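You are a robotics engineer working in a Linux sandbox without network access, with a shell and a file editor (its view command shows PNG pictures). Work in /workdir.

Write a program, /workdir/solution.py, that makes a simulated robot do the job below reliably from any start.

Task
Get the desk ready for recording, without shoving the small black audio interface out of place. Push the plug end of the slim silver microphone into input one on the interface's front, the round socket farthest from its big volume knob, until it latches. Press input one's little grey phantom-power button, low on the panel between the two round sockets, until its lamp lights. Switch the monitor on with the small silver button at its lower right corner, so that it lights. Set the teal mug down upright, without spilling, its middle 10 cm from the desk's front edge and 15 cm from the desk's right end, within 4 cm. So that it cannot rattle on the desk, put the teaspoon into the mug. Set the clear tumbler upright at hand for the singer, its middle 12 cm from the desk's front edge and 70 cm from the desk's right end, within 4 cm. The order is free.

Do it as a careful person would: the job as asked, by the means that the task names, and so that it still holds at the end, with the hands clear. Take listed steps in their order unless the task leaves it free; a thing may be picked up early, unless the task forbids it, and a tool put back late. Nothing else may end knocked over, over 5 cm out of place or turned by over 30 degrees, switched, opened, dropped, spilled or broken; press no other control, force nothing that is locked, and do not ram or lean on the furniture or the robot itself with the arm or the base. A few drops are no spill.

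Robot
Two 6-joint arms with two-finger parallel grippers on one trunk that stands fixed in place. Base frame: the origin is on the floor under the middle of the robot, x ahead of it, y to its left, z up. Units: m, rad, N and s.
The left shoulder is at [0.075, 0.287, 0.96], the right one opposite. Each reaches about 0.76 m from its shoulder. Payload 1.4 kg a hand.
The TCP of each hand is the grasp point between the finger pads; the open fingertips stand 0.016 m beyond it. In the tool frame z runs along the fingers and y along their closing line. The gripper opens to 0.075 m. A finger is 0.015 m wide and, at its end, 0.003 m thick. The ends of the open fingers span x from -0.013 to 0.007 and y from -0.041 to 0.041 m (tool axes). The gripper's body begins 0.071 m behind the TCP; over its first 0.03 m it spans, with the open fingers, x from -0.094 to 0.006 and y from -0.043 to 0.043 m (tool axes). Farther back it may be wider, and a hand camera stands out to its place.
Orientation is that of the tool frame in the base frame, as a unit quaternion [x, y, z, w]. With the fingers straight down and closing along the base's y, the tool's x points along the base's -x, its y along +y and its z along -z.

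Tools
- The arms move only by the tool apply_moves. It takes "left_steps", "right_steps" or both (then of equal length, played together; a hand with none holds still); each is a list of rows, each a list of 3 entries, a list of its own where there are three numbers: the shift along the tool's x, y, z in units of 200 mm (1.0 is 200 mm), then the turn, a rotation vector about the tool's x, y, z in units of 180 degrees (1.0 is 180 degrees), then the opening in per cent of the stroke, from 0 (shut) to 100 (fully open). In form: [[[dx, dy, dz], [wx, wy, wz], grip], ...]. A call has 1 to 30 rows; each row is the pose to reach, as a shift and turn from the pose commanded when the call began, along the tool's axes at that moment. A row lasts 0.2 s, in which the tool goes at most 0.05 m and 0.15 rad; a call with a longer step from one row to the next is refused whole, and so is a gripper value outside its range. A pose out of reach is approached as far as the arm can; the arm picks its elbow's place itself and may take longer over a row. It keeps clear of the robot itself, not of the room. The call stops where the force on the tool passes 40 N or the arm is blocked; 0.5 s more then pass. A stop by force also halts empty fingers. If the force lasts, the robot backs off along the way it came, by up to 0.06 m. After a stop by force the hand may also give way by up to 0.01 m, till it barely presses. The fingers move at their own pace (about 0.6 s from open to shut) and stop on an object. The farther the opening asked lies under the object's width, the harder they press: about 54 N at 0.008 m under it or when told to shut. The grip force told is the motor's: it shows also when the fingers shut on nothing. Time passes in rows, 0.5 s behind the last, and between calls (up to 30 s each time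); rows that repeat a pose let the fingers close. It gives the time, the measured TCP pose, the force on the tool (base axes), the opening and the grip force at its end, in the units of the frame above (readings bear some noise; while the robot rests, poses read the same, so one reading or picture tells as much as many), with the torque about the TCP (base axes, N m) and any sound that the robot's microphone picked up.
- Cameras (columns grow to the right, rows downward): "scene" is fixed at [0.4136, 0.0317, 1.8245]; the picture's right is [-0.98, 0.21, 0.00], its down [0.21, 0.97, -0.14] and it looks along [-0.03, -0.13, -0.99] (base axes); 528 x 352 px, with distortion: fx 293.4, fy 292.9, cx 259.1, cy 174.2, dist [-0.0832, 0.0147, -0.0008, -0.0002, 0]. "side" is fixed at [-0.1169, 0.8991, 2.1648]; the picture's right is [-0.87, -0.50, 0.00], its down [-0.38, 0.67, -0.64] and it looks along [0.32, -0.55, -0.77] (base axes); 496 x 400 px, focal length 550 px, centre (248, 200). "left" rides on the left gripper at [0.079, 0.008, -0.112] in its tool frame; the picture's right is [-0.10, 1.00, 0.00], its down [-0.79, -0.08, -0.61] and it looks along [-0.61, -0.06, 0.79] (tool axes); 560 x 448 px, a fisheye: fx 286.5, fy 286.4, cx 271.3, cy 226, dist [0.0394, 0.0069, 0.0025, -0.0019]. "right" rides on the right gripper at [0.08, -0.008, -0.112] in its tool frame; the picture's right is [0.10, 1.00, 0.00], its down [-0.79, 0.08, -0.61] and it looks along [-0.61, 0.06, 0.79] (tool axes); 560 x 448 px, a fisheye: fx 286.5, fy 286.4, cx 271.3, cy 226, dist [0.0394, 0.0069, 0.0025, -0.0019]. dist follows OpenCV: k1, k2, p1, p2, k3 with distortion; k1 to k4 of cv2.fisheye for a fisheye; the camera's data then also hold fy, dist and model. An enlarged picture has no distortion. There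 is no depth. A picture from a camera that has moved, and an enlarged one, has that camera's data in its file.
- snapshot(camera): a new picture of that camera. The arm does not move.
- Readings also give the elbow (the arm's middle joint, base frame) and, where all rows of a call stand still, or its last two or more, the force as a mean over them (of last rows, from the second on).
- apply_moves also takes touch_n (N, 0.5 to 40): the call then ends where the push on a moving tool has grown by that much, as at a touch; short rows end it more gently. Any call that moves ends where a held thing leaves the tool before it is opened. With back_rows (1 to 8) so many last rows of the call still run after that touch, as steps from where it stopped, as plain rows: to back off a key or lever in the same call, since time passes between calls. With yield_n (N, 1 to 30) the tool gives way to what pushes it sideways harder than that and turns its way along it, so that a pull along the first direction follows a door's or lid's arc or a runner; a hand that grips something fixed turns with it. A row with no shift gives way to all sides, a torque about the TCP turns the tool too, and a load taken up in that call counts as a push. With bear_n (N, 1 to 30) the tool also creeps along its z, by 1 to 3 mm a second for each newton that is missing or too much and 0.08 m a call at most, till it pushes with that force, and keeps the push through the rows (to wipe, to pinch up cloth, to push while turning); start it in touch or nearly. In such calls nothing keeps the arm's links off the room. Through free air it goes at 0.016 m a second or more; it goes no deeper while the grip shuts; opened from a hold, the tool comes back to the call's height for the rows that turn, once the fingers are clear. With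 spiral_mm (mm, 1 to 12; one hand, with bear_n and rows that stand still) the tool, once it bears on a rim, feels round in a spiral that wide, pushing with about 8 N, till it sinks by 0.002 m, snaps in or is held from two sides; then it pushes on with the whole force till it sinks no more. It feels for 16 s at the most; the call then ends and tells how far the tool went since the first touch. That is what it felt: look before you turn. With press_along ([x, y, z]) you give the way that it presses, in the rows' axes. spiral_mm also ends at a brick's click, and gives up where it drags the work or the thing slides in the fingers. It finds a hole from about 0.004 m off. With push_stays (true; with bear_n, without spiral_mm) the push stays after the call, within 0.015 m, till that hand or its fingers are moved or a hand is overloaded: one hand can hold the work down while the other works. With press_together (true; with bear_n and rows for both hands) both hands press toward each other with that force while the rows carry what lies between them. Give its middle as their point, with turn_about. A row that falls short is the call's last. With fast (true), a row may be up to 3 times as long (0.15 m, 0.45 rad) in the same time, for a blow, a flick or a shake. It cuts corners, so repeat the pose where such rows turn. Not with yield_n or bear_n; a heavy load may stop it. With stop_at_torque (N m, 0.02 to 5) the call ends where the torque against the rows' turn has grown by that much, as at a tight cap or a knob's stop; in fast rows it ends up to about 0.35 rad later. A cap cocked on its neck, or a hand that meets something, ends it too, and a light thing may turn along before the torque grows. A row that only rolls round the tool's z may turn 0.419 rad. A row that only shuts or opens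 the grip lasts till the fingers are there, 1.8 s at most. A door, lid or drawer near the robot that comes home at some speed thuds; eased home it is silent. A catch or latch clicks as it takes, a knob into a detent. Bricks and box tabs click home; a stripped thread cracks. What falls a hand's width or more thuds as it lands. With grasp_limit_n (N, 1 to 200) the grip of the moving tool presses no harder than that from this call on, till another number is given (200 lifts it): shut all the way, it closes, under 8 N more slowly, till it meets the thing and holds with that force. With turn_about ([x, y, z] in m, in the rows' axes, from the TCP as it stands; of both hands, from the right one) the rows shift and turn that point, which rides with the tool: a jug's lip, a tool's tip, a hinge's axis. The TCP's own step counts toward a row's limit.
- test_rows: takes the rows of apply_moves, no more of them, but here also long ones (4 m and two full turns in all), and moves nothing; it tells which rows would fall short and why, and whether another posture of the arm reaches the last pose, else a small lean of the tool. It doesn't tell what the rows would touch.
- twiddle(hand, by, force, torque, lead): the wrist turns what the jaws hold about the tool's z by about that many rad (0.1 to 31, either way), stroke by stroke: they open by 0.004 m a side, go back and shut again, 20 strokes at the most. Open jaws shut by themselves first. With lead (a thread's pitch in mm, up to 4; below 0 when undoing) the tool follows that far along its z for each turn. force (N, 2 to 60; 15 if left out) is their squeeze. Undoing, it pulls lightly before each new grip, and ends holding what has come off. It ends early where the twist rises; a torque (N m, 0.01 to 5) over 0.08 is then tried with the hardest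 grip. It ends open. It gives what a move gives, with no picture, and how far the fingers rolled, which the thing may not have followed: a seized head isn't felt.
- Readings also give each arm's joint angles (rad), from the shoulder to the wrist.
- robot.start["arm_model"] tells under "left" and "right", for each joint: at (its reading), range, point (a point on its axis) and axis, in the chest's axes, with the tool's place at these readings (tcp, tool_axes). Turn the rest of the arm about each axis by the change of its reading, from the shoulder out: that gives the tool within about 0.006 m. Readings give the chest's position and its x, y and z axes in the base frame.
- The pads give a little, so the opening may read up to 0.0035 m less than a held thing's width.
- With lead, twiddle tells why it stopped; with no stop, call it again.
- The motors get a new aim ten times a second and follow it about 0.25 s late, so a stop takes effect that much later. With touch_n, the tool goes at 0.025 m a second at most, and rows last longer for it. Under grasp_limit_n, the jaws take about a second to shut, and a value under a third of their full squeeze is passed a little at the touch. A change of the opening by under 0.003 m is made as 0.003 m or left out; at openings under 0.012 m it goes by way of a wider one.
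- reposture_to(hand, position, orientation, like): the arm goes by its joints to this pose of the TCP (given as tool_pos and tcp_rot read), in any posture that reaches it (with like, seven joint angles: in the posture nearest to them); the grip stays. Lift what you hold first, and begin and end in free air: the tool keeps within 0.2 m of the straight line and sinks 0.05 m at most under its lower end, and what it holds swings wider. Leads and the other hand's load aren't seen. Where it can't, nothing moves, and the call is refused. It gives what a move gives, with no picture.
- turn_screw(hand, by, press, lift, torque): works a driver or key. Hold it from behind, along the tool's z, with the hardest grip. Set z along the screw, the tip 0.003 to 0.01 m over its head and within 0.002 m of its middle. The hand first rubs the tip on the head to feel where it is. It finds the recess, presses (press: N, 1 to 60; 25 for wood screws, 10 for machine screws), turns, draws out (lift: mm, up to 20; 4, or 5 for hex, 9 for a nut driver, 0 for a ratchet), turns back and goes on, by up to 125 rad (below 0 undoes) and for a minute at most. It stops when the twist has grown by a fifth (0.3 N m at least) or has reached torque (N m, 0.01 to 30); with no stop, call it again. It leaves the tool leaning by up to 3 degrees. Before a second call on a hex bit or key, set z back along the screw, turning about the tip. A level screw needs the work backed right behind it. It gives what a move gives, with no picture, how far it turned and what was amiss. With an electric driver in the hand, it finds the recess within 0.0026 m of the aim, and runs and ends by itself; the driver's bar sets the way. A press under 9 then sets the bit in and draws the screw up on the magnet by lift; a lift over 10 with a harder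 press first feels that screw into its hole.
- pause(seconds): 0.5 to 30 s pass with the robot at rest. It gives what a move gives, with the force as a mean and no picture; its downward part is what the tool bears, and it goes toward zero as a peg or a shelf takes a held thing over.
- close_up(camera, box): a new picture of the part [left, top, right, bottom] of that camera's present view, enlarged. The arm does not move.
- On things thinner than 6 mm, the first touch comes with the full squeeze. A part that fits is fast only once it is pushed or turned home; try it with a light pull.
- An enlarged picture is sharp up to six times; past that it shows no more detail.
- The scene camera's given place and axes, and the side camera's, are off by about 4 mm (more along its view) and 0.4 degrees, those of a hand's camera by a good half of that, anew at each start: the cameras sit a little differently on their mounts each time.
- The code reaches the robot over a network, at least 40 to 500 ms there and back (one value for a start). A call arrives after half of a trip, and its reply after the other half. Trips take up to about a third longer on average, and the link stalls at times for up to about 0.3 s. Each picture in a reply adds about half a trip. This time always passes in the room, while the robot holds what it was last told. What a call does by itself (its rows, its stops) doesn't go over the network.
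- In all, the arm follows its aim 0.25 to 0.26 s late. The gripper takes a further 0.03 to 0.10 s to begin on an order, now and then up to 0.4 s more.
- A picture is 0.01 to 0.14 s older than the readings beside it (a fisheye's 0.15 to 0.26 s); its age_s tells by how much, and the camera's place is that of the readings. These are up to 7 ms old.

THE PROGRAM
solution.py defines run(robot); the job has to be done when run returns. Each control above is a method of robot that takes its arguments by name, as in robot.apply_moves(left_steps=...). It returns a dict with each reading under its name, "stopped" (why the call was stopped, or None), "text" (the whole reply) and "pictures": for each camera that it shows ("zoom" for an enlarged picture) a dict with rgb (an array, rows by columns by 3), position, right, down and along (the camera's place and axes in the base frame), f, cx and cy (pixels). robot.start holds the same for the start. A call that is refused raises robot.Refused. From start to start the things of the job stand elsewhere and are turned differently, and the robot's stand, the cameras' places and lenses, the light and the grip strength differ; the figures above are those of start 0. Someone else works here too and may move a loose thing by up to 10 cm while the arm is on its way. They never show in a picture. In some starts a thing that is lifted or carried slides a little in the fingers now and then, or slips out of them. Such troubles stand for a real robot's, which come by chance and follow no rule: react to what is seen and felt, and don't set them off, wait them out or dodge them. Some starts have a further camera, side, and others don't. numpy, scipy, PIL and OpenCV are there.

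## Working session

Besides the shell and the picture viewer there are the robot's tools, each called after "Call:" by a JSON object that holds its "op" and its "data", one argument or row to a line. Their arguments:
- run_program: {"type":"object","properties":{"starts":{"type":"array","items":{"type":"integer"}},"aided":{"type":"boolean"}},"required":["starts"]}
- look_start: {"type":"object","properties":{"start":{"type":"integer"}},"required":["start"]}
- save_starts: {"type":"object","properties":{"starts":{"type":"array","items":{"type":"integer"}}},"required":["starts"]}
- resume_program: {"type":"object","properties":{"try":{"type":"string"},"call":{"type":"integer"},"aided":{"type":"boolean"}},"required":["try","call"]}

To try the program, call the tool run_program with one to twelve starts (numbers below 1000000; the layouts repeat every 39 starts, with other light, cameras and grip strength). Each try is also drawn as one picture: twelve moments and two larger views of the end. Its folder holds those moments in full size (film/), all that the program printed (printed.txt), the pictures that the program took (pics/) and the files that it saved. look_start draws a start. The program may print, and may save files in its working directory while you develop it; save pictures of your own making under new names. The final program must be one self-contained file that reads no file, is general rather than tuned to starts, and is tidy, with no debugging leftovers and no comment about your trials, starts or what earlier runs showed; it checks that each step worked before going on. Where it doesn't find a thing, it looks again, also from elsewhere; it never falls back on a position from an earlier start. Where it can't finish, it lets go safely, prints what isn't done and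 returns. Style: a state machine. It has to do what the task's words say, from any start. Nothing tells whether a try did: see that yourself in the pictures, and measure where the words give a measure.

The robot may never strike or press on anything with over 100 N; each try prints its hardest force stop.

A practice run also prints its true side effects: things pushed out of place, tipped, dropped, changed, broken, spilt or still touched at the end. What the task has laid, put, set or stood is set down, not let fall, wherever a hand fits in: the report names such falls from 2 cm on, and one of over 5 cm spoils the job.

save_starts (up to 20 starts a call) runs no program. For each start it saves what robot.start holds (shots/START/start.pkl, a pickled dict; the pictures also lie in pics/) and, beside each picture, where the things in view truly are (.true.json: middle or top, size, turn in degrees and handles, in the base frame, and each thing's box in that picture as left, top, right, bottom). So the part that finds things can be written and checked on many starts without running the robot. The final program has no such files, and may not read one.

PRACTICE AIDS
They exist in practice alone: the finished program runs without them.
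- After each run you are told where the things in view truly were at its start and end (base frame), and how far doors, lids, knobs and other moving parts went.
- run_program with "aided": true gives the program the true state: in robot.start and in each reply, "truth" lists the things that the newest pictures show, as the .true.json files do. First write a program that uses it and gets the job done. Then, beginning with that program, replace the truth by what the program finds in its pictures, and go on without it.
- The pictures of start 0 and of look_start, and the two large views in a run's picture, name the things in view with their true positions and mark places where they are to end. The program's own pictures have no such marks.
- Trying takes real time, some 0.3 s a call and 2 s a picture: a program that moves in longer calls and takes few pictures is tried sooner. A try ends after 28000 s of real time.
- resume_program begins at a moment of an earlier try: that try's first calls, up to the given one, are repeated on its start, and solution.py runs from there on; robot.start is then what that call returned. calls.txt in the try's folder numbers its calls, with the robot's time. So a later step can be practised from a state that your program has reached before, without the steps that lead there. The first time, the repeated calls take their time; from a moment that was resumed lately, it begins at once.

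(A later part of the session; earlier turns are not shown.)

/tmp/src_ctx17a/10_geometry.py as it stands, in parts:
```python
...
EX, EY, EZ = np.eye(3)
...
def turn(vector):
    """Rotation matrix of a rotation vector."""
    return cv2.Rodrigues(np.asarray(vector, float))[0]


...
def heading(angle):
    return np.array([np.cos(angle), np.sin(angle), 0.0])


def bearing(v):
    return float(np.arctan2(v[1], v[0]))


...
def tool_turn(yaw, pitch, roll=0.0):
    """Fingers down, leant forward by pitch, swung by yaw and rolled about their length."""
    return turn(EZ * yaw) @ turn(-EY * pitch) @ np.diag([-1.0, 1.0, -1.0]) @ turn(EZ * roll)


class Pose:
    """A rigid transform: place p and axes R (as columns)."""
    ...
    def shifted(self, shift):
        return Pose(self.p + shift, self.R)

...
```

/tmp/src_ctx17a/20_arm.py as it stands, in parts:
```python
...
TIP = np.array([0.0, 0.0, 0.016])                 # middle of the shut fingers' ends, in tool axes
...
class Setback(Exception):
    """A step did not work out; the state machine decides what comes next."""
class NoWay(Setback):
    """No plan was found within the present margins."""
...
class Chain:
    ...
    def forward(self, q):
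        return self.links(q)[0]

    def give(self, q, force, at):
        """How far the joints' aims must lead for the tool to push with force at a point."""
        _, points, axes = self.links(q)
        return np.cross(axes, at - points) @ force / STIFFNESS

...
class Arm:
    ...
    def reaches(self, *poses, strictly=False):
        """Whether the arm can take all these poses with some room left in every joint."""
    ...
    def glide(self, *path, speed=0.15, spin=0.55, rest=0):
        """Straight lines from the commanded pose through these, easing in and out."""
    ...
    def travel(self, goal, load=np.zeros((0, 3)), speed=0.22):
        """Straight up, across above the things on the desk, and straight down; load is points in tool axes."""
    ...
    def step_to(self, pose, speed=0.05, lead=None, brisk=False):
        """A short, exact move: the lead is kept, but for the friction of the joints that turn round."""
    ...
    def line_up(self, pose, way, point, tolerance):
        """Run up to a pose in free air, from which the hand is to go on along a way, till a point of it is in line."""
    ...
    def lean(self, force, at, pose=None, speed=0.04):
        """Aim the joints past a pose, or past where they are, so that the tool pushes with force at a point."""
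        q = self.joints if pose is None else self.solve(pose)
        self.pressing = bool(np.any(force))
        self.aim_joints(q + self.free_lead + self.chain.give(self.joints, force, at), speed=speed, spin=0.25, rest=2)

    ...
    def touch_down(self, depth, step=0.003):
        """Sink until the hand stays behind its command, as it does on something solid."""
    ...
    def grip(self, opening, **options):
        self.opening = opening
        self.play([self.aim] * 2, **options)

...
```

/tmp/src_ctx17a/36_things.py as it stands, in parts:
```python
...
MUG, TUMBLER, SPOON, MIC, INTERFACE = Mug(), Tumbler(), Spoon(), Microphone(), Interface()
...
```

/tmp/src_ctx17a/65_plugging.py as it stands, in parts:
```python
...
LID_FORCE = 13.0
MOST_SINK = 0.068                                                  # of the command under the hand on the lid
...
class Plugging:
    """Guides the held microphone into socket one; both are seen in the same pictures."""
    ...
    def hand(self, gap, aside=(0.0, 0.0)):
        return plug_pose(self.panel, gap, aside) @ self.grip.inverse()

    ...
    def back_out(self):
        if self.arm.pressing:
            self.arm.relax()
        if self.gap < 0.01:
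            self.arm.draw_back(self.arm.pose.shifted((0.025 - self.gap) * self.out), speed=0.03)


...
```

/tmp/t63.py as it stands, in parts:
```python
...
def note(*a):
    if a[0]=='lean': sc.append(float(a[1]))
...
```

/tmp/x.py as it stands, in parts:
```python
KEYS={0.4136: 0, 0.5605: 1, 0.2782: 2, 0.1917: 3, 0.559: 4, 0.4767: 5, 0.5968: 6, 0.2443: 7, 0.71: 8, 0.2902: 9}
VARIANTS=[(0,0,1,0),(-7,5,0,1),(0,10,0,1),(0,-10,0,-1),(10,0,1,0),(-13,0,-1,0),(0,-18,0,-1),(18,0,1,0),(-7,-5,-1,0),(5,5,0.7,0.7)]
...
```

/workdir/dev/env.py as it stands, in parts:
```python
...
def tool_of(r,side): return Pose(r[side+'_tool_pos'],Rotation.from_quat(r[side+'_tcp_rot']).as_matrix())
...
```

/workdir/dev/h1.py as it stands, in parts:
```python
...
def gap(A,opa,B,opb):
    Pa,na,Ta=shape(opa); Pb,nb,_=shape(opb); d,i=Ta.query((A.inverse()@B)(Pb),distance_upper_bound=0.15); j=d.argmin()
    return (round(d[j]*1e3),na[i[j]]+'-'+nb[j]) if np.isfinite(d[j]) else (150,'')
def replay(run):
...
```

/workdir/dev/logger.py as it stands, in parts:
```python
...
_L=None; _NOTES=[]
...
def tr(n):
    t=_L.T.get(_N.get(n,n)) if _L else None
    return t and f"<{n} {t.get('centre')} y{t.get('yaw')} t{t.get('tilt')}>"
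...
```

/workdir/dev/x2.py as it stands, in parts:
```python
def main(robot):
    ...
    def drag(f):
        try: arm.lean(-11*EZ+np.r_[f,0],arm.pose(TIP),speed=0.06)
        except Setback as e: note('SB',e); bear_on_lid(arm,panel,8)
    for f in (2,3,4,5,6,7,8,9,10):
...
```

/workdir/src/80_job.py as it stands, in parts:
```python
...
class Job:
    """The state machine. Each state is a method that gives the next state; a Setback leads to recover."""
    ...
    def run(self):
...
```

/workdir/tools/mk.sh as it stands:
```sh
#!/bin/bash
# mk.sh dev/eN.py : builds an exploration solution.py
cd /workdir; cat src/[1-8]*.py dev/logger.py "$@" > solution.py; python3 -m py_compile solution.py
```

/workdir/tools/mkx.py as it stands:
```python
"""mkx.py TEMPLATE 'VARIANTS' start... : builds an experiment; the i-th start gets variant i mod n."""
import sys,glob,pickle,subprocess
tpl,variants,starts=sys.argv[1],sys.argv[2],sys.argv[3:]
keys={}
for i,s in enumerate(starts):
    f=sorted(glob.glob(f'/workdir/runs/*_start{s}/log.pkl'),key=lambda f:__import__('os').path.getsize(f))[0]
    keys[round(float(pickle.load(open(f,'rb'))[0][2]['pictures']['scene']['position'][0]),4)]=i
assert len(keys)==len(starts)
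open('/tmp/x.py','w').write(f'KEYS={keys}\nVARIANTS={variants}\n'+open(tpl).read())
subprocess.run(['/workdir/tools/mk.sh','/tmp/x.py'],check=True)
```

View /tmp/a.png

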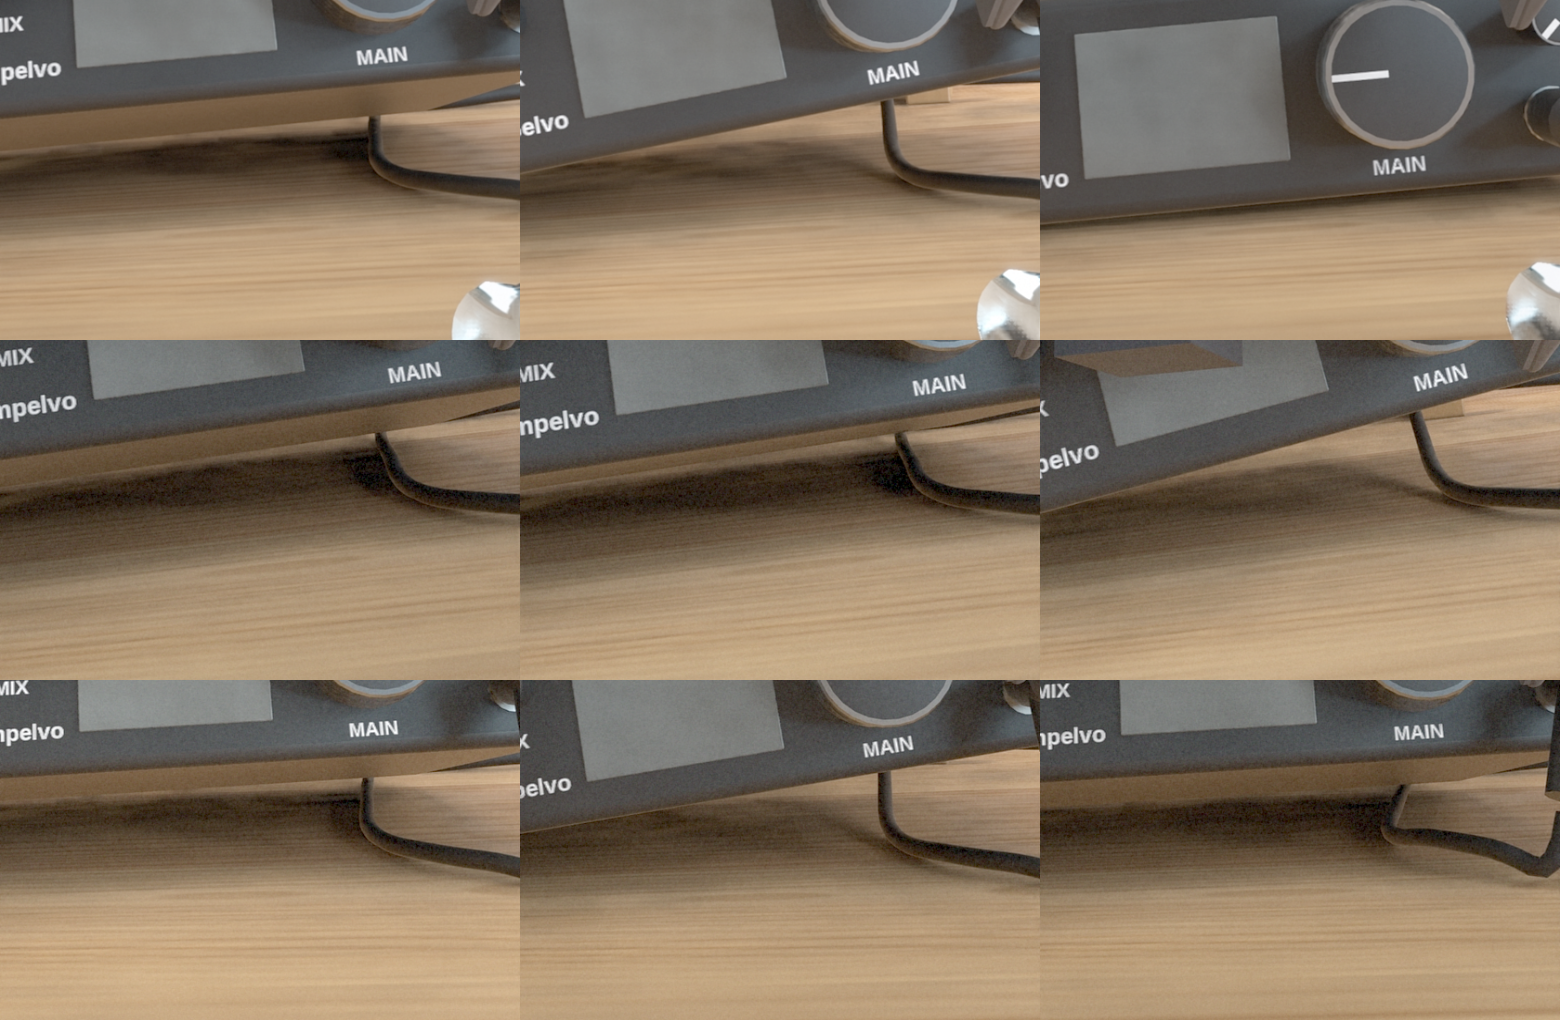

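```bash
cd /workdir; cat dev/h1.py; ls dev; grep -h " touch\| hold\|bear" runs/077_start{0,2,11}/notes.txt runs/074_start4{38,39,40,43}/notes.txt | cut -c1-110
```

```text
exec(open('dev/p1.py').read().split("if __name__")[0])
from scipy.spatial import cKDTree, ConvexHull
def hull_pts(P,step=0.006):
    H=ConvexHull(P); out=[]
    for s in H.simplices:
        a,b,c=P[s]; n=int(max(np.linalg.norm(b-a),np.linalg.norm(c-a),np.linalg.norm(c-b))/step)+1
        out+=[a+(b-a)*i/n+(c-a)*j/n for i in range(n+1) for j in range(n+1-i)]
    out=np.array(out); _,i=np.unique(np.round(out/0.004),axis=0,return_index=True); return out[i]
def boxp(x,y,z): return np.array(list(product(x,y,z)))/1000
def cyl(x,r,z): return np.array([[x+r*np.cos(a),r*np.sin(a),h] for a in np.linspace(0,6.28,13) for h in z])/1000
PIECES={'rail':hull_pts(boxp((-94,6),(-43,43),(-101,-71))),'motor':hull_pts(cyl(-44,31,(-101,-160))),'wrist':hull_pts(cyl(-48,52,(-175,-230))),
 'cam':hull_pts(np.vstack([boxp((78,104),(-20,20),(-133,-115)),boxp((0,10),(-8,8),(-135,-125))]))}
_F={}
def shape(op):
    op=round(op,3)
    if op not in _F:
        f=hull_pts(np.vstack([BLADE,BLADE*[1,0,1]])+[0,op/2,0]); _F[op]={**PIECES,'fing':np.vstack([f,f*[1,-1,1]])}
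        d=_F[op]; names=np.concatenate([[k]*len(v) for k,v in d.items()]); P=np.vstack(list(d.values())); _F[op]=(P,names,cKDTree(P))
    return _F[op]
def gap(A,opa,B,opb):
    Pa,na,Ta=shape(opa); Pb,nb,_=shape(opb); d,i=Ta.query((A.inverse()@B)(Pb),distance_upper_bound=0.15); j=d.argmin()
    return (round(d[j]*1e3),na[i[j]]+'-'+nb[j]) if np.isfinite(d[j]) else (150,'')
def replay(run):
    L=log(run); aim={s:tool_of(L[0][2],s) for s in('left','right')}
    for i,(n,k,r) in enumerate(L):
        if n=='reposture_to' and 'refused' not in r: aim[k['hand']]=Pose(k['position'],Rotation.from_quat(k['orientation']).as_matrix())
        if n=='apply_moves' and 'refused' not in r:
            s='left' if 'left_steps' in k else 'right'; rows=k[s+'_steps']; m=re.search(r"out of reach.*?row (\d+)", r["text"]); row=rows[int(m[1])-1 if m else -1]
            aim[s]=aim[s]@Pose(np.array(row[0])*0.2,turn(np.array(row[1])*np.pi))
            yield i,s,dict(aim),r,bool(m)
            if r['stopped']: aim={s:tool_of(r,s) for s in aim}
if __name__=='__main__':
  for run,rg in (('035_start1',(150,156)),('035_start1',(208,222)),('035_start9',(254,268))):
    for i,s,aim,r,m in replay(run):
        if rg[0]<=i<=rg[1]:
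            l,rr=tool_of(r,'left'),tool_of(r,'right'); o=r['left_gripper_width']
            print(i,s[0],'X' if m else ' ','rr',gap(l,o,rr,0),'Lc-Rr',gap(aim['left'],o,rr,0),'Lr-Rc',gap(l,o,aim['right'],0),'cc',gap(aim['left'],o,aim['right'],0),np.round(aim['right'].gap(rr),2))
V.pkl
V2.pkl
a2.py
a3.py
a4.py
a5.py
aims.py
b1.py
c1.py
core.py
e1.py
e10.py
e11.py
e12.py
e13.py
e14.py
e15.py
e16.py
e17.py
e18.py
e19.py
e2.py
e20.py
e21.py
e22.py
e3.py
e4.py
e5.py
e6.py
e7.py
e8.py
e9.py
e_cycle.py
e_enter.py
e_lean.py
env.py
f1.py
f2.py
f3.py
f4.py
fr.py
ft.py
ft2.py
ft3.py
h1.py
h2.py
h3.py
h4.py
h5.py
h6.py
head.txt
jl.py
lay.py
logger.py
m1.py
m2.py
m3.py
m4.py
m5.py
m6.py
m7.py
m8.py
m9.py
main.py
mon.py
mt.py
o1.py
o2.py
p0.pkl
p1.py
p2.py
p3.py
pan0.py
pan1.py
pan2.py
pm.py
pt.py
r1.py
reach.py
reach2.py
s1.py
s2.py
s3.py
t.py
x1.py
x2.py
#31 t56 touch [ 7.7 0.9 10.4]
#31 t56 bear 3 78.2
#32 t58 bear 12.9 78.6
#33 t61 hold [0.8 4.5 2.1] <box [0.55, -0.054, 0.762] y-84.0 t90>
#45 t80 bear 6.96 29.8
#46 t85   !  stopped in row 16 (right hand): the arm was blocked (hand on something outside); the commanded po
#46 t85 bear 5.43 30.1
#50 t92 bear 6.91 29.3
#51 t96 bear 5.39 29.1
#53 t100 bear 6.83 26.6
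#54 t104 bear 5.33 26.3
#55 t105 bear 4.1 26.3
#57 t110 bear 6.8 23.1
#58 t113 bear 5.3 23.1
#59 t114 bear 4.08 23
#61 t120 bear 6.78 21.4
#62 t124 bear 5.29 21.4
#64 t129 bear 6.88 18.9
#65 t132 bear 5.37 18.8
#67 t135 bear 6.85 18.6
#68 t138 bear 5.35 18.7
#69 t140 bear 4.11 18.7
#71 t146 bear 6.95 17.7
#72 t148 bear 5.42 17.9
#73 t149 bear 4.17 17.9
#75 t155 bear 7.06 16.4
#76 t158 bear 5.51 16.5
#77 t159 bear 4.24 16.5
#79 t166 bear 7.24 15.2
#80 t169 bear 5.65 15.4
#82 t175 bear 7.37 14.2
#83 t179   !  stopped in row 16 (right hand): the arm was blocked (hand on something outside); the commanded p
#83 t179 bear 5.75 14.2
#85 t184 bear 7.54 14.4
#86 t185 bear 5.88 14.6
#88 t188 bear 7.31 14.3
#89 t191 bear 5.7 14.7
#91 t194 bear 7.48 14.8
#92 t195 bear 5.83 14.8
#94 t202 bear 7.62 12.2
#95 t206   !  stopped in row 16 (right hand): the arm was blocked (hand on something outside); the commanded p
#95 t206 bear 5.95 12
#97 t212 bear 7.47 12
#98 t216 bear 5.82 12.4
#100 t222 bear 8 12.5
#101 t226   !  stopped in row 16 (right hand): the arm was blocked (hand on something outside); the commanded 
#101 t226 bear 6.24 12.6
#103 t233 bear 8 12.7
#104 t238   !  stopped in row 16 (right hand): the arm was blocked (hand on something outside); the commanded 
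#104 t238 bear 6.24 12.7
#105 t241 bear 4.8 12.8
#31 t49 touch [ 6.1 -0.2 14.2]
#31 t49 bear 3 78.6
#32 t51 bear 12.2 78.4
#33 t54 hold [16.4 3.4 7.1] <box [0.605, -0.107, 0.76] y-84.0 t82>
#40 t61 bear 8 81.4
#45 t68 bear 8 86.4
#47 t71 bear 8 85.6
#51 t73 bear 8 85.4
#29 t51 touch [-3.7 -2.6 27.2]
#29 t51 bear 3 65.3
#30 t53 bear 9.89 66.3
#31 t55 bear 7.71 67.8
#32 t56 bear 5.93 68.2
#33 t57 hold [-13.  3.7 16.9] <box [0.65, -0.054, 0.762] y-84.0 t90>
#36 t59 bear 8 68.9
#38 t61 bear 8 69.7
#40 t64 bear 8 70.6
#42 t67 bear 8 71.1
#61 t95 bear 8 38.3
#63 t104 bear 8 40.1
#65 t112 bear 8 38.3
#67 t121 bear 8 34.4
#69 t129 bear 8 28.9
#71 t138 bear 7.95 20.5
#73 t147 bear 7.71 10.1
#31 t47 touch [-0.7 -2.  8.2] [ -2.8 -12.6 -8.1]
#69 t104 touch [ 1.8 -2. -0.7] [ -6.7 -12.4  7.4]
#170 t263 touch [6.5 1.2 8.2]
#170 t263 bear 3 78.6
#171 t264 bear 13 78.2
#172 t267 hold [6.7 4.7 0.2] <box [0.5, -0.054, 0.762] y-84.0 t90>
#35 t66 touch [0.749 1.136 1.228] [-3.6 -0.5 2.1]
#72 t136 touch [ 2.6 -2.7 -2.8] [-4. -4. 11.4]
#199 t385 touch [ 8.6 4.3 12. ]
#199 t385 bear 3 78.3
#200 t387 bear 12.7 77.9
#201 t391 hold [4.9 6.2 3.5] <box [0.5, -0.004, 0.762] y-84.0 t90>
#32 t53 touch [-0.7 0.2 3.4] [11. 10.3 -4.2]
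#64 t107 touch [ 1.1 -2.8 6.5] [ -3.4 13.5 -10.8]
#131 t216 touch [ 6.7 0.5 27. ]
#131 t216 bear 3 63.6
#132 t218 bear 9.16 64.3
#133 t221 hold [ 0.6 3.5 16.7] <box [0.65, -0.054, 0.762] y-85.0 t90>
#33 t52 touch [ 0.2 -0.  5.9] [-2.3 3.3 -3.3]
#69 t110 touch [-2.1 -1.5 -3. ] [ 2.6 -0.  3.8]
#169 t271 touch [ 5.9 3.4 13.2]
#169 t271 bear 3 78.7
#170 t272 bear 13 78.7
#171 t276 hold [-0.3 3.5 3.4] <box [0.5, -0.004, 0.762] y-84.0 t90>
```

```bash
cd /workdir && cat > /tmp/t86.py <<'E'
import os; os.chdir('/workdir')
exec(open('dev/h1.py').read().split("if __name__")[0])
cands=[(72,-35),(72,-20),(60,-18),(50,-20),(40,-25),(90,-15),(105,-15)]
print(cands)
for s in (438,439,440,443,445,448,451,453,456,459,462,463):
    best={(c,w):(150,'') for c in cands for w in 'PM'}; held=False
    for i,sd,aim,r,m in replay(f'074_start{s}'):
        by=r['by']
        if sd=='right': held='bear_on_lid' in by
        if not held or sd!='left' or not ({'stroke','push','enter','press'}&set(by)): continue
        rr=tool_of(r,'right'); w='P' if 'press' in by else 'M'
        for c in cands:
            d=turn(EZ*0.1)@np.array([-(c[1]+35),-(c[0]-72),(c[0]-72)*0.105])/1000
            best[c,w]=min(best[c,w],gap(aim['left'],r['left_gripper_width'],rr.shifted(d),0))
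    print(s,' | '.join('%d %d'%(best[c,'P'][0],best[c,'M'][0]) for c in cands),best[cands[2],'P'][1],best[cands[2],'M'][1])
E
python3 /tmp/t86.py
```

```text
Traceback (most recent call last):
  File "/tmp/t86.py", line 2, in <module>
    exec(open('dev/h1.py').read().split("if __name__")[0])
    ~~~~^^^^^^^^^^^^^^^^^^^^^^^^^^^^^^^^^^^^^^^^^^^^^^^^^^
  File "<string>", line 1
    exec(open('dev/p1.py').read().split("
                                        ^
SyntaxError: unterminated string literal (detected at line 1)
```

```bash
cd /workdir && sed -i 's/.split("if __name__")\[0\])/.rsplit("if __name__",1)[0])/' /tmp/t86.py && python3 /tmp/t86.py
```

```text
[(72, -35), (72, -20), (60, -18), (50, -20), (40, -25), (90, -15), (105, -15)]
438 49 66 | 43 56 | 32 46 | 25 39 | 18 36 | 57 68 | 71 81 fing-fing fing-fing
439 43 59 | 37 51 | 26 41 | 18 36 | 13 33 | 51 63 | 64 76 fing-fing rail-rail
440 41 62 | 39 57 | 26 45 | 17 36 | 8 29 | 56 74 | 71 89 fing-fing fing-fing
443 35 56 | 34 49 | 23 37 | 13 29 | 4 25 | 49 64 | 64 78 fing-fing fing-fing
445 45 56 | 38 48 | 27 36 | 20 29 | 14 27 | 53 63 | 67 77 fing-fing fing-fing
448 39 60 | 36 55 | 24 43 | 15 33 | 7 27 | 54 71 | 69 86 fing-fing fing-fing
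451 41 55 | 34 46 | 23 35 | 16 29 | 10 26 | 49 61 | 63 76 fing-fing fing-fing
453 48 63 | 42 56 | 31 44 | 23 37 | 17 33 | 58 71 | 72 85 fing-fing fing-fing
456 44 50 | 38 42 | 27 31 | 19 24 | 13 20 | 52 56 | 66 70 fing-fing fing-fing
459 27 42 | 21 36 | 9 24 | 3 15 | 1 14 | 38 51 | 53 66 fing-fing fing-fing
462 32 51 | 28 45 | 16 33 | 7 24 | 2 21 | 46 60 | 61 75 fing-fing fing-fing
463 37 53 | 29 44 | 18 33 | 12 28 | 7 25 | 43 58 | 57 72 fing-fing fing-fing
```

```bash
cd /workdir && cat > dev/x3.py <<'E'
ENTERED=-0.0036
class Done(BaseException): pass
def steady_interface(rig,desk):
    arm, panel = rig.right, desk.panel()
    spot = panel([V[1]/1e3, 0.0215, V[2]/1e3])
    turns = (tool_turn(*np.radians([yaw, 70 - 0.3 * yaw, 38])) for yaw in range(80, 35, -5))
    poses = (Pose(spot - R @ TIP, R) for R in turns)
    pose = next((pose for pose in poses if arm.reaches(pose.shifted([0.008, 0.008, 0.045]), pose)), None)
    if pose is None: raise NoWay("the interface is out of reach")
    arm.opening = 0.0
    arm.travel(pose.shifted(0.045 * EZ))
    arm.glide(pose.shifted(0.03 * EZ), speed=0.03, rest=2)
    arm.touch_down(0.056, 0.004)
    for force in (3, V[5]): bear_on_lid(arm, panel, force)
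    note("hold",V, (arm.pose(TIP) - spot) * 1e3, tr("box"))
    if arm.pose(TIP)[2] < spot[2] - 0.025: raise Setback("the fingers are not on the interface's lid")
def bear_on_lid(arm, panel, force=LID_FORCE):
    way, joints = -EZ + V[3] * panel.R[:, 0] + V[4]*heading(bearing(panel.R[:,2])), arm.joints
    sink = (arm.chain.forward(joints).p - arm.chain.forward(joints + arm.chain.give(joints, way, arm.pose(TIP))).p)[2]
    for share in (1.0, 0.78, 0.6):
        with suppress(Setback):
            note("bear", share * min(force, MOST_SINK / sink))
            arm.lean(share * min(force, MOST_SINK / sink) * way, arm.pose(TIP))
            return
    raise Setback("the hand cannot bear on the interface's lid")
_enter,_measure=Plugging.enter,Plugging.measure
N=[0,0,None]
def measure(self,*a):
    g=_measure(self,*a); B=_L.T['audio interface']['centre']
    if self.arm.pressing: N[0]+=1
    if N[2] is None: N[2]=(_L.t,np.array(B))
    if B[2]<0.756 or N[0]>=V[6] or _L.t>520:
        note('RESULT',V[0],'COL' if B[2]<0.756 else 'ok','pushes',N[0],'entries',N[1],'t',round(_L.t-N[2][0]),(B-N[2][1])*1e3); raise Done
    return g
def loop(self):
    while True:
        a=np.random.default_rng().uniform(0,6.28)
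        note('SEQ'); _enter(self); N[1]+=1
        self.back_out(); self.arm.step_to(self.hand(0.02)); self.measure()
        self.arm.line_up(self.hand(0.004), -self.out, self.grip(MIC.END.p), 0.002); self.measure()
Plugging.enter,Plugging.measure=loop,measure
def main(robot):
    global V
    V=VARIANTS[KEYS[round(robot.start['pictures']['scene']['position'][0],4)]%len(VARIANTS)]
    job=Job(robot)
    for s in (job.put_spoon_in_mug,job.set_mug,job.switch_phantom_on,job.set_tumbler,job.switch_monitor_on): job.tries[s]=99
    try: job.run()
    except Done: pass
E
S="0 6 10 11 13 16 18 27 26 28 36 9"; for s in $S; do ls runs/*_start$s/log.pkl | tail -1; done | wc -l
python3 tools/mkx.py dev/x3.py "[('A',75,-20,-0.05,0.12,13,35),('B',110,-20,-0.05,0,13,35)]" 0 6 10 11 13 16 18 27 26 28 36 24
```

```text
12
```

Call:
{"op": "run_program", "data": {
  "starts": [0,6,10,11,13,16,18,27,26,28,36,24],
  "aided": true
}}

```text
start 0: the program ran to its end; ended at 527 s after 335 calls; force stops 0; side effects: gain is still touched; mic is still touched; mix knob is still touched; picture: runs/078_start0/film.png
truly, at the start (base frame, m): audio interface middle [0.555, -0.057, 0.761], turned -84.0 degrees; mug middle [0.394, -0.339, 0.775], turned 103.0 degrees; desk front top [0.385, 0.25, 0.728], turned -90.0 degrees; teaspoon middle [0.336, -0.147, 0.735], turned 14.0 degrees; tumbler middle [0.449, 0.307, 0.774], turned -91.0 degrees; condenser microphone middle [0.332, 0.2, 0.738], turned -90.0 degrees; input one gain knob middle [0.48, 0.003, 0.78], turned to 0.0 degrees (shut 0.0, open 270.0); input two gain knob middle [0.484, -0.04, 0.781], turned to 0.0 degrees (shut 0.0, open 270.0); monitor mix knob middle [0.487, -0.059, 0.78], turned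 to 135.0 degrees (shut 0.0, open 270.0); main volume knob middle [0.492, -0.129, 0.776], turned to 45.0 degrees (shut 0.0, open 270.0); memory card middle [0.546, 0.182, 0.729], turned -78.0 degrees; headphone volume knob middle [0.497, -0.158, 0.783], turned to 0.0 degrees (shut 0.0, open 270.0); headphone plug middle [0.502, -0.158, 0.755], turned -84.0 degrees
truly, at the end (base frame, m): audio interface middle [0.553, -0.056, 0.762], turned -86.0 degrees; input one phantom power button middle [0.482, 0.004, 0.745], slid to -0.0 (shut 0.0, open 0.002); mug middle [0.394, -0.339, 0.775], turned 103.0 degrees; desk front top [0.385, 0.25, 0.728], turned -90.0 degrees; teaspoon middle [0.336, -0.147, 0.735], turned 14.0 degrees; tumbler middle [0.449, 0.307, 0.774], turned -91.0 degrees; monitor mix knob middle [0.482, -0.056, 0.769], turned to 134.0 degrees (shut 0.0, open 270.0); condenser microphone middle [0.406, 0.02, 0.753], turned -85.0 degrees; input two gain knob middle [0.48, -0.037, 0.768], turned to 6.5 degrees (shut 0.0, open 270.0); input two phantom power button middle [0.485, -0.039, 0.75], slid to -0.0 (shut 0.0, open 0.002); input two release tab middle [0.479, -0.015, 0.773], turned to -0.0 degrees (shut 0.0, open 30.0); input one release tab middle [0.476, 0.028, 0.768], turned to -0.0 degrees (shut 0.0, open 30.0); input one gain knob middle [0.477, 0.006, 0.763], turned to 0.0 degrees (shut 0.0, open 270.0); main volume knob middle [0.486, -0.127, 0.772], turned to 45.0 degrees (shut 0.0, open 270.0); headphone volume knob middle [0.489, -0.155, 0.782], turned to 0.0 degrees (shut 0.0, open 270.0); headphone plug middle [0.499, -0.157, 0.756], turned -85.0 degrees
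truly, parts that move: input one gain knob turns from 0 (shut) to 270 (open) degrees: 0 at the start, 0 to 0 on the way, 0 at the end; input two gain knob turns from 0 (shut) to 270 (open) degrees: 0 at the start, 0 to 6.5 on the way, 6.5 at the end; monitor mix knob turns from 0 (shut) to 270 (open) degrees: 135 at the start, 134 to 135.4 on the way, 134 at the end; main volume knob turns from 0 (shut) to 270 (open) degrees: 45 at the start, 45 to 45 on the way, 45 at the end; headphone volume knob turns from 0 (shut) to 270 (open) degrees: 0 at the start, 0 to 0 on the way, 0 at the end; monitor power button slides from 0 (shut) to 2 (open) mm: -0 at the start, -0 to -0 on the way, -0 at the end; right speaker power switch turns from -11 (shut) to 11 (open) degrees: -11 at the start, -11 to -11 on the way, -11 at the end; enter key slides from 0 (shut) to 2 (open) mm: -0 at the start, -0 to -0 on the way, -0 at the end

start 6: the program ran to its end; ended at 274 s after 174 calls; force stops 0; side effects: interface is still touched; mic is still touched; picture: runs/078_start6/film.png
truly, at the start (base frame, m): audio interface middle [0.605, -0.057, 0.761], turned -84.0 degrees; mug middle [0.487, -0.361, 0.775], turned -130.0 degrees; desk front top [0.435, 0.25, 0.728], turned -90.0 degrees; teaspoon middle [0.358, -0.213, 0.735], turned 5.0 degrees; tumbler middle [0.481, 0.279, 0.774], turned -109.0 degrees; condenser microphone middle [0.382, 0.2, 0.738], turned -90.0 degrees; input one gain knob middle [0.53, 0.003, 0.78], turned to 0.0 degrees (shut 0.0, open 270.0); monitor mix knob middle [0.537, -0.058, 0.78], turned to 135.0 degrees (shut 0.0, open 270.0); input two gain knob middle [0.534, -0.04, 0.781], turned to 0.0 degrees (shut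 0.0, open 270.0); main volume knob middle [0.542, -0.129, 0.776], turned to 45.0 degrees (shut 0.0, open 270.0); headphone volume knob middle [0.547, -0.158, 0.783], turned to 0.0 degrees (shut 0.0, open 270.0); headphone plug middle [0.552, -0.158, 0.755], turned -84.0 degrees
truly, at the end (base frame, m): audio interface middle [0.601, -0.054, 0.751], turned -87.0 degrees; mug middle [0.487, -0.361, 0.775], turned -130.0 degrees; desk front top [0.435, 0.25, 0.728], turned -90.0 degrees; teaspoon middle [0.358, -0.213, 0.735], turned 5.0 degrees; tumbler middle [0.481, 0.279, 0.774], turned -109.0 degrees; condenser microphone middle [0.456, 0.023, 0.753], turned -85.0 degrees; monitor mix knob middle [0.53, -0.053, 0.759], turned to 135.0 degrees (shut 0.0, open 270.0); input one release tab middle [0.526, 0.03, 0.766], turned to -0.0 degrees (shut 0.0, open 30.0); input one gain knob middle [0.526, 0.008, 0.759], turned to 0.0 degrees (shut 0.0, open 270.0); main volume knob middle [0.534, -0.124, 0.754], turned to 45.0 degrees (shut 0.0, open 270.0); input two gain knob middle [0.529, -0.034, 0.759], turned to 0.0 degrees (shut 0.0, open 270.0); input two release tab middle [0.529, -0.013, 0.767], turned to -0.0 degrees (shut 0.0, open 30.0); input two phantom power button middle [0.534, -0.034, 0.742], slid to -0.0 (shut 0.0, open 0.002); headphone volume knob middle [0.536, -0.153, 0.761], turned to 0.0 degrees (shut 0.0, open 270.0); headphone plug middle [0.548, -0.162, 0.741], turned -90.0 degrees; memory card middle [0.596, 0.182, 0.729], turned -78.0 degrees
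truly, parts that move: input one gain knob turns from 0 (shut) to 270 (open) degrees: 0 at the start, 0 to 0 on the way, 0 at the end; monitor mix knob turns from 0 (shut) to 270 (open) degrees: 135 at the start, 135 to 135 on the way, 135 at the end; input two gain knob turns from 0 (shut) to 270 (open) degrees: 0 at the start, 0 to 0 on the way, 0 at the end; main volume knob turns from 0 (shut) to 270 (open) degrees: 45 at the start, 45 to 45 on the way, 45 at the end; headphone volume knob turns from 0 (shut) to 270 (open) degrees: 0 at the start, 0 to 0 on the way, 0 at the end; monitor power button slides from 0 (shut) to 2 (open) mm: -0 at the start, -0 to -0 on the way, -0 at the end; input one phantom power button slides from 0 (shut) to 2 (open) mm: -0 at the start, -0 to -0 on the way, -0 at the end; right speaker power switch turns from -11 (shut) to 11 (open) degrees: -11 at the start, -11 to -11 on the way, -11 at the end

start 10: the program ran to its end; ended at 395 s after 256 calls; force stops 0; side effects: none; picture: runs/078_start10/film.png
truly, at the start (base frame, m): audio interface middle [0.505, -0.007, 0.761], turned -84.0 degrees; mug middle [0.33, -0.277, 0.775], turned -146.0 degrees; desk front top [0.335, 0.3, 0.728], turned -90.0 degrees; teaspoon middle [0.315, 0.003, 0.735], turned 36.0 degrees; tumbler middle [0.423, 0.198, 0.774], turned 171.0 degrees; condenser microphone middle [0.282, 0.25, 0.738], turned -90.0 degrees; input one gain knob middle [0.43, 0.053, 0.78], turned to 0.0 degrees (shut 0.0, open 270.0); input two gain knob middle [0.434, 0.01, 0.781], turned to 0.0 degrees (shut 0.0, open 270.0); monitor mix knob middle [0.437, -0.009, 0.78], turned to 135.0 degrees (shut 0.0, open 270.0); memory card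 middle [0.496, 0.232, 0.729], turned -78.0 degrees; main volume knob middle [0.442, -0.079, 0.776], turned to 45.0 degrees (shut 0.0, open 270.0); headphone volume knob middle [0.447, -0.108, 0.783], turned to 0.0 degrees (shut 0.0, open 270.0); enter key middle [0.534, 0.29, 0.736], slid to -0.0 (shut 0.0, open 0.002); keypad point key middle [0.534, 0.308, 0.736], slid to -0.0 (shut 0.0, open 0.002); headphone plug middle [0.452, -0.108, 0.755], turned -84.0 degrees; keypad equals key middle [0.553, 0.291, 0.738], slid to -0.0 (shut 0.0, open 0.002)
truly, at the end (base frame, m): audio interface middle [0.505, -0.007, 0.761], turned -84.0 degrees; mug middle [0.33, -0.277, 0.775], turned -146.0 degrees; desk front top [0.335, 0.3, 0.728], turned -90.0 degrees; teaspoon middle [0.315, 0.003, 0.735], turned 36.0 degrees; tumbler middle [0.319, 0.373, 0.774], turned 166.0 degrees; wireless mouse middle [0.34, 0.72, 0.752], turned -90.0 degrees; mouse pad middle [0.34, 0.72, 0.729], turned -90.0 degrees; right mouse button middle [0.369, 0.704, 0.762], slid to -0.0 (shut 0.0, open 0.001); scroll wheel middle [0.37, 0.72, 0.76], turned to 0.0 degrees (shut 0.0, open 360.0); left mouse button middle [0.369, 0.736, 0.762], slid to -0.0 (shut 0.0, open 0.001)
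truly, parts that move: input one gain knob turns from 0 (shut) to 270 (open) degrees: 0 at the start, 0 to 0 on the way, 0 at the end; input two gain knob turns from 0 (shut) to 270 (open) degrees: 0 at the start, 0 to 0 on the way, 0 at the end; monitor mix knob turns from 0 (shut) to 270 (open) degrees: 135 at the start, 135 to 135 on the way, 135 at the end; main volume knob turns from 0 (shut) to 270 (open) degrees: 45 at the start, 45 to 45 on the way, 45 at the end; headphone volume knob turns from 0 (shut) to 270 (open) degrees: 0 at the start, 0 to 0 on the way, 0 at the end; enter key slides from 0 (shut) to 2 (open) mm: -0 at the start, -0 to -0 on the way, -0 at the end; keypad point key slides from 0 (shut) to 2 (open) mm: -0 at the start, -0 to -0 on the way, -0 at the end; keypad equals key slides from 0 (shut) to 2 (open) mm: -0 at the start, -0 to -0 on the way, -0 at the end
fetch_microphone: the tumbler has slipped in the hand
plug_in: the microphone has rolled
Not done: the teaspoon is not in the mug; the mug is not in its place; phantom power is not switched on; the microphone is not plugged in; the tumbler is not in its place; the monitor is not switched on.

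start 11: the program ran to its end; ended at 188 s after 123 calls; force stops 0; side effects: mic is still touched; main knob is still touched; picture: runs/078_start11/film.png
truly, at the start (base frame, m): audio interface middle [0.655, -0.057, 0.761], turned -84.0 degrees; mug middle [0.424, -0.318, 0.775], turned 165.0 degrees; desk front top [0.485, 0.25, 0.728], turned -90.0 degrees; teaspoon middle [0.413, -0.222, 0.735], turned 11.0 degrees; tumbler middle [0.526, 0.374, 0.774], turned 73.0 degrees; condenser microphone middle [0.432, 0.2, 0.738], turned -90.0 degrees; headphone volume knob middle [0.597, -0.158, 0.783], turned to 0.0 degrees (shut 0.0, open 270.0); main volume knob middle [0.592, -0.129, 0.776], turned to 45.0 degrees (shut 0.0, open 270.0); monitor mix knob middle [0.587, -0.059, 0.78], turned to 135.0 degrees (shut 0.0, open 270.0); input two gain knob middle [0.584, -0.04, 0.781], turned to 0.0 degrees (shut 0.0, open 270.0); headphone plug middle [0.602, -0.158, 0.755], turned -84.0 degrees; input one gain knob middle [0.58, 0.003, 0.78], turned to 0.0 degrees (shut 0.0, open 270.0)
truly, at the end (base frame, m): audio interface middle [0.666, -0.055, 0.751], turned -90.0 degrees; mug middle [0.424, -0.318, 0.775], turned 165.0 degrees; desk front top [0.485, 0.25, 0.728], turned -90.0 degrees; teaspoon middle [0.413, -0.222, 0.735], turned 11.0 degrees; tumbler middle [0.526, 0.374, 0.774], turned 73.0 degrees; condenser microphone middle [0.515, 0.026, 0.774], turned -86.0 degrees; main volume knob middle [0.594, -0.121, 0.754], turned to 42.9 degrees (shut 0.0, open 270.0); headphone volume knob middle [0.595, -0.15, 0.762], turned to 0.0 degrees (shut 0.0, open 270.0); headphone plug middle [0.605, -0.16, 0.742], turned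 -88.0 degrees; input one release tab middle [0.596, 0.033, 0.766], turned to -0.0 degrees (shut 0.0, open 30.0); input one gain knob middle [0.595, 0.012, 0.759], turned to 0.0 degrees (shut 0.0, open 270.0); monitor mix knob middle [0.595, -0.05, 0.759], turned to 135.0 degrees (shut 0.0, open 270.0); input two release tab middle [0.596, -0.01, 0.767], turned to -0.0 degrees (shut 0.0, open 30.0); input two gain knob middle [0.595, -0.031, 0.76], turned to 0.0 degrees (shut 0.0, open 270.0); input two phantom power button middle [0.6, -0.031, 0.742], slid to -0.0 (shut 0.0, open 0.002); memory card middle [0.646, 0.182, 0.729], turned -78.0 degrees
truly, parts that move: headphone volume knob turns from 0 (shut) to 270 (open) degrees: 0 at the start, 0 to 0 on the way, 0 at the end; main volume knob turns from 0 (shut) to 270 (open) degrees: 45 at the start, 42.9 to 45 on the way, 42.9 at the end; monitor mix knob turns from 0 (shut) to 270 (open) degrees: 135 at the start, 135 to 135 on the way, 135 at the end; input two gain knob turns from 0 (shut) to 270 (open) degrees: 0 at the start, 0 to 0 on the way, 0 at the end; input one gain knob turns from 0 (shut) to 270 (open) degrees: 0 at the start, 0 to 0 on the way, 0 at the end; right speaker power switch turns from -11 (shut) to 11 (open) degrees: -11 at the start, -11 to -11 on the way, -11 at the end; enter key slides from 0 (shut) to 2 (open) mm: -0 at the start, -0 to -0 on the way, -0 at the end; keypad point key slides from 0 (shut) to 2 (open) mm: -0 at the start, -0 to -0 on the way, -0 at the end

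start 13: the program ran to its end; ended at 524 s after 315 calls; force stops 0; side effects: gain is still touched; mic is still touched; interface is still touched; picture: runs/078_start13/film.png
truly, at the start (base frame, m): audio interface middle [0.555, -0.057, 0.761], turned -84.0 degrees; mug middle [0.419, -0.352, 0.775], turned 156.0 degrees; desk front top [0.385, 0.25, 0.728], turned -90.0 degrees; teaspoon middle [0.323, -0.232, 0.735], turned 153.0 degrees; tumbler middle [0.495, 0.368, 0.774], turned -2.0 degrees; condenser microphone middle [0.332, 0.2, 0.738], turned -90.0 degrees; input one gain knob middle [0.48, 0.003, 0.78], turned to 0.0 degrees (shut 0.0, open 270.0); input two gain knob middle [0.484, -0.04, 0.781], turned to 0.0 degrees (shut 0.0, open 270.0); monitor mix knob middle [0.487, -0.058, 0.78], turned to 135.0 degrees (shut 0.0, open 270.0); main volume knob middle [0.492, -0.129, 0.776], turned to 45.0 degrees (shut 0.0, open 270.0); memory card middle [0.546, 0.182, 0.729], turned -78.0 degrees; headphone plug middle [0.502, -0.158, 0.755], turned -84.0 degrees
truly, at the end (base frame, m): audio interface middle [0.555, -0.064, 0.761], turned -85.0 degrees; input one phantom power button middle [0.483, -0.004, 0.745], slid to -0.0 (shut 0.0, open 0.002); mug middle [0.419, -0.352, 0.775], turned 156.0 degrees; desk front top [0.385, 0.25, 0.728], turned -90.0 degrees; teaspoon middle [0.323, -0.232, 0.735], turned 153.0 degrees; tumbler middle [0.495, 0.368, 0.774], turned -2.0 degrees; condenser microphone middle [0.408, 0.013, 0.752], turned -85.0 degrees; monitor mix knob middle [0.484, -0.064, 0.768], turned to 135.0 degrees (shut 0.0, open 270.0); input two gain knob middle [0.482, -0.045, 0.767], turned to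 37.5 degrees (shut 0.0, open 270.0); input two phantom power button middle [0.487, -0.046, 0.75], slid to -0.0 (shut 0.0, open 0.002); input two release tab middle [0.481, -0.023, 0.773], turned to -0.0 degrees (shut 0.0, open 30.0); input one release tab middle [0.478, 0.019, 0.768], turned to -0.0 degrees (shut 0.0, open 30.0); input one gain knob middle [0.478, -0.002, 0.762], turned to 0.0 degrees (shut 0.0, open 270.0); main volume knob middle [0.489, -0.135, 0.77], turned to 45.0 degrees (shut 0.0, open 270.0); headphone volume knob middle [0.491, -0.163, 0.78], turned to 0.0 degrees (shut 0.0, open 270.0); headphone plug middle [0.501, -0.162, 0.754], turned -84.0 degrees
truly, parts that move: input one gain knob turns from 0 (shut) to 270 (open) degrees: 0 at the start, 0 to 0 on the way, 0 at the end; input two gain knob turns from 0 (shut) to 270 (open) degrees: 0 at the start, 0 to 37.5 on the way, 37.5 at the end; monitor mix knob turns from 0 (shut) to 270 (open) degrees: 135 at the start, 135 to 135 on the way, 135 at the end; main volume knob turns from 0 (shut) to 270 (open) degrees: 45 at the start, 45 to 45 on the way, 45 at the end; right speaker power switch turns from -11 (shut) to 11 (open) degrees: -11 at the start, -11 to -11 on the way, -11 at the end; keypad minus key slides from 0 (shut) to 2 (open) mm: -0 at the start, -0 to -0 on the way, -0 at the end; keypad zero key slides from 0 (shut) to 2 (open) mm: -0 at the start, -0 to -0 on the way, -0 at the end; down key slides from 0 (shut) to 2 (open) mm: -0 at the start, -0 to -0 on the way, -0 at the end

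start 16: the program ran to its end; ended at 218 s after 62 calls; force stops 0; side effects: none; picture: runs/078_start16/film.png
truly, at the start (base frame, m): audio interface middle [0.555, -0.107, 0.761], turned -84.0 degrees; mug middle [0.452, -0.349, 0.775], turned -132.0 degrees; desk front top [0.385, 0.2, 0.728], turned -90.0 degrees; teaspoon middle [0.331, -0.072, 0.735], turned 115.0 degrees; tumbler middle [0.491, 0.185, 0.774], turned -94.0 degrees; condenser microphone middle [0.332, 0.15, 0.738], turned -90.0 degrees; monitor mix knob middle [0.487, -0.109, 0.78], turned to 135.0 degrees (shut 0.0, open 270.0); headphone volume knob middle [0.497, -0.208, 0.783], turned to 0.0 degrees (shut 0.0, open 270.0); main volume knob middle [0.492, -0.179, 0.776], turned to 45.0 degrees (shut 0.0, open 270.0); input two gain knob middle [0.484, -0.09, 0.781], turned to 0.0 degrees (shut 0.0, open 270.0); input one gain knob middle [0.48, -0.047, 0.78], turned to 0.0 degrees (shut 0.0, open 270.0); headphone plug middle [0.502, -0.208, 0.755], turned -84.0 degrees; memory card middle [0.546, 0.132, 0.729], turned -78.0 degrees; enter key middle [0.584, 0.19, 0.736], slid to -0.0 (shut 0.0, open 0.002); keypad point key middle [0.584, 0.208, 0.736], slid to -0.0 (shut 0.0, open 0.002); right speaker power switch middle [0.72, -0.183, 1.109], turned to -11.0 degrees (shut -11.0, open 11.0)
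truly, at the end (base frame, m): audio interface middle [0.555, -0.107, 0.761], turned -84.0 degrees; mug middle [0.452, -0.349, 0.775], turned -132.0 degrees; desk front top [0.385, 0.2, 0.728], turned -90.0 degrees; teaspoon middle [0.331, -0.072, 0.735], turned 115.0 degrees; tumbler middle [0.491, 0.185, 0.774], turned -94.0 degrees
truly, parts that move: monitor mix knob turns from 0 (shut) to 270 (open) degrees: 135 at the start, 135 to 135 on the way, 135 at the end; headphone volume knob turns from 0 (shut) to 270 (open) degrees: 0 at the start, 0 to 0 on the way, 0 at the end; main volume knob turns from 0 (shut) to 270 (open) degrees: 45 at the start, 45 to 45 on the way, 45 at the end; input two gain knob turns from 0 (shut) to 270 (open) degrees: 0 at the start, 0 to 0 on the way, 0 at the end; input one gain knob turns from 0 (shut) to 270 (open) degrees: 0 at the start, 0 to 0 on the way, 0 at the end; enter key slides from 0 (shut) to 2 (open) mm: -0 at the start, -0 to -0 on the way, -0 at the end; keypad point key slides from 0 (shut) to 2 (open) mm: -0 at the start, -0 to -0 on the way, -0 at the end; right speaker power switch turns from -11 (shut) to 11 (open) degrees: -11 at the start, -11 to -11 on the way, -11 at the end
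fetch_microphone: the hands cannot get at the microphone
fetch_microphone: the hands cannot get at the microphone
fetch_microphone: the hands cannot get at the microphone
fetch_microphone: the hands cannot get at the microphone
fetch_microphone: the hands cannot get at the microphone
fetch_microphone: the hands cannot get at the microphone
fetch_microphone: the hands cannot get at the microphone
fetch_microphone: the hands cannot get at the microphone
Not done: the teaspoon is not in the mug; the mug is not in its place; phantom power is not switched on; the microphone is not plugged in; the tumbler is not in its place; the monitor is not switched on.

start 18: the program ran to its end; ended at 436 s after 310 calls; force stops 0; side effects: mic is still touched; picture: runs/078_start18/film.png
truly, at the start (base frame, m): audio interface middle [0.605, -0.007, 0.761], turned -84.0 degrees; mug middle [0.433, -0.293, 0.775], turned -92.0 degrees; desk front top [0.435, 0.3, 0.728], turned -90.0 degrees; teaspoon middle [0.377, -0.151, 0.735], turned 154.0 degrees; tumbler middle [0.524, 0.33, 0.774], turned -156.0 degrees; condenser microphone middle [0.382, 0.25, 0.738], turned -90.0 degrees; input one gain knob middle [0.53, 0.053, 0.78], turned to 0.0 degrees (shut 0.0, open 270.0); input two gain knob middle [0.534, 0.01, 0.781], turned to 0.0 degrees (shut 0.0, open 270.0); monitor mix knob middle [0.537, -0.009, 0.78], turned to 135.0 degrees (shut 0.0, open 270.0); memory card middle [0.596, 0.232, 0.729], turned -78.0 degrees; main volume knob middle [0.542, -0.079, 0.776], turned to 45.0 degrees (shut 0.0, open 270.0); headphone volume knob middle [0.547, -0.108, 0.783], turned to 0.0 degrees (shut 0.0, open 270.0)
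truly, at the end (base frame, m): audio interface middle [0.611, -0.007, 0.751], turned -88.0 degrees; mug middle [0.433, -0.293, 0.775], turned -92.0 degrees; desk front top [0.435, 0.3, 0.728], turned -90.0 degrees; teaspoon middle [0.377, -0.151, 0.735], turned 154.0 degrees; tumbler middle [0.524, 0.33, 0.774], turned -156.0 degrees; condenser microphone middle [0.464, 0.072, 0.755], turned -85.0 degrees; monitor mix knob middle [0.54, -0.004, 0.759], turned to 134.6 degrees (shut 0.0, open 270.0); input two gain knob middle [0.539, 0.015, 0.76], turned to 1.4 degrees (shut 0.0, open 270.0); input two phantom power button middle [0.544, 0.015, 0.742], slid to -0.0 (shut 0.0, open 0.002); input one release tab middle [0.538, 0.079, 0.766], turned to -0.0 degrees (shut 0.0, open 30.0); input one gain knob middle [0.538, 0.058, 0.759], turned to 0.0 degrees (shut 0.0, open 270.0); input two release tab middle [0.54, 0.036, 0.767], turned to -0.0 degrees (shut 0.0, open 30.0); main volume knob middle [0.542, -0.075, 0.754], turned to 45.0 degrees (shut 0.0, open 270.0); headphone volume knob middle [0.543, -0.104, 0.762], turned to 0.0 degrees (shut 0.0, open 270.0); headphone plug middle [0.554, -0.113, 0.742], turned -87.0 degrees; memory card middle [0.596, 0.232, 0.729], turned -78.0 degrees
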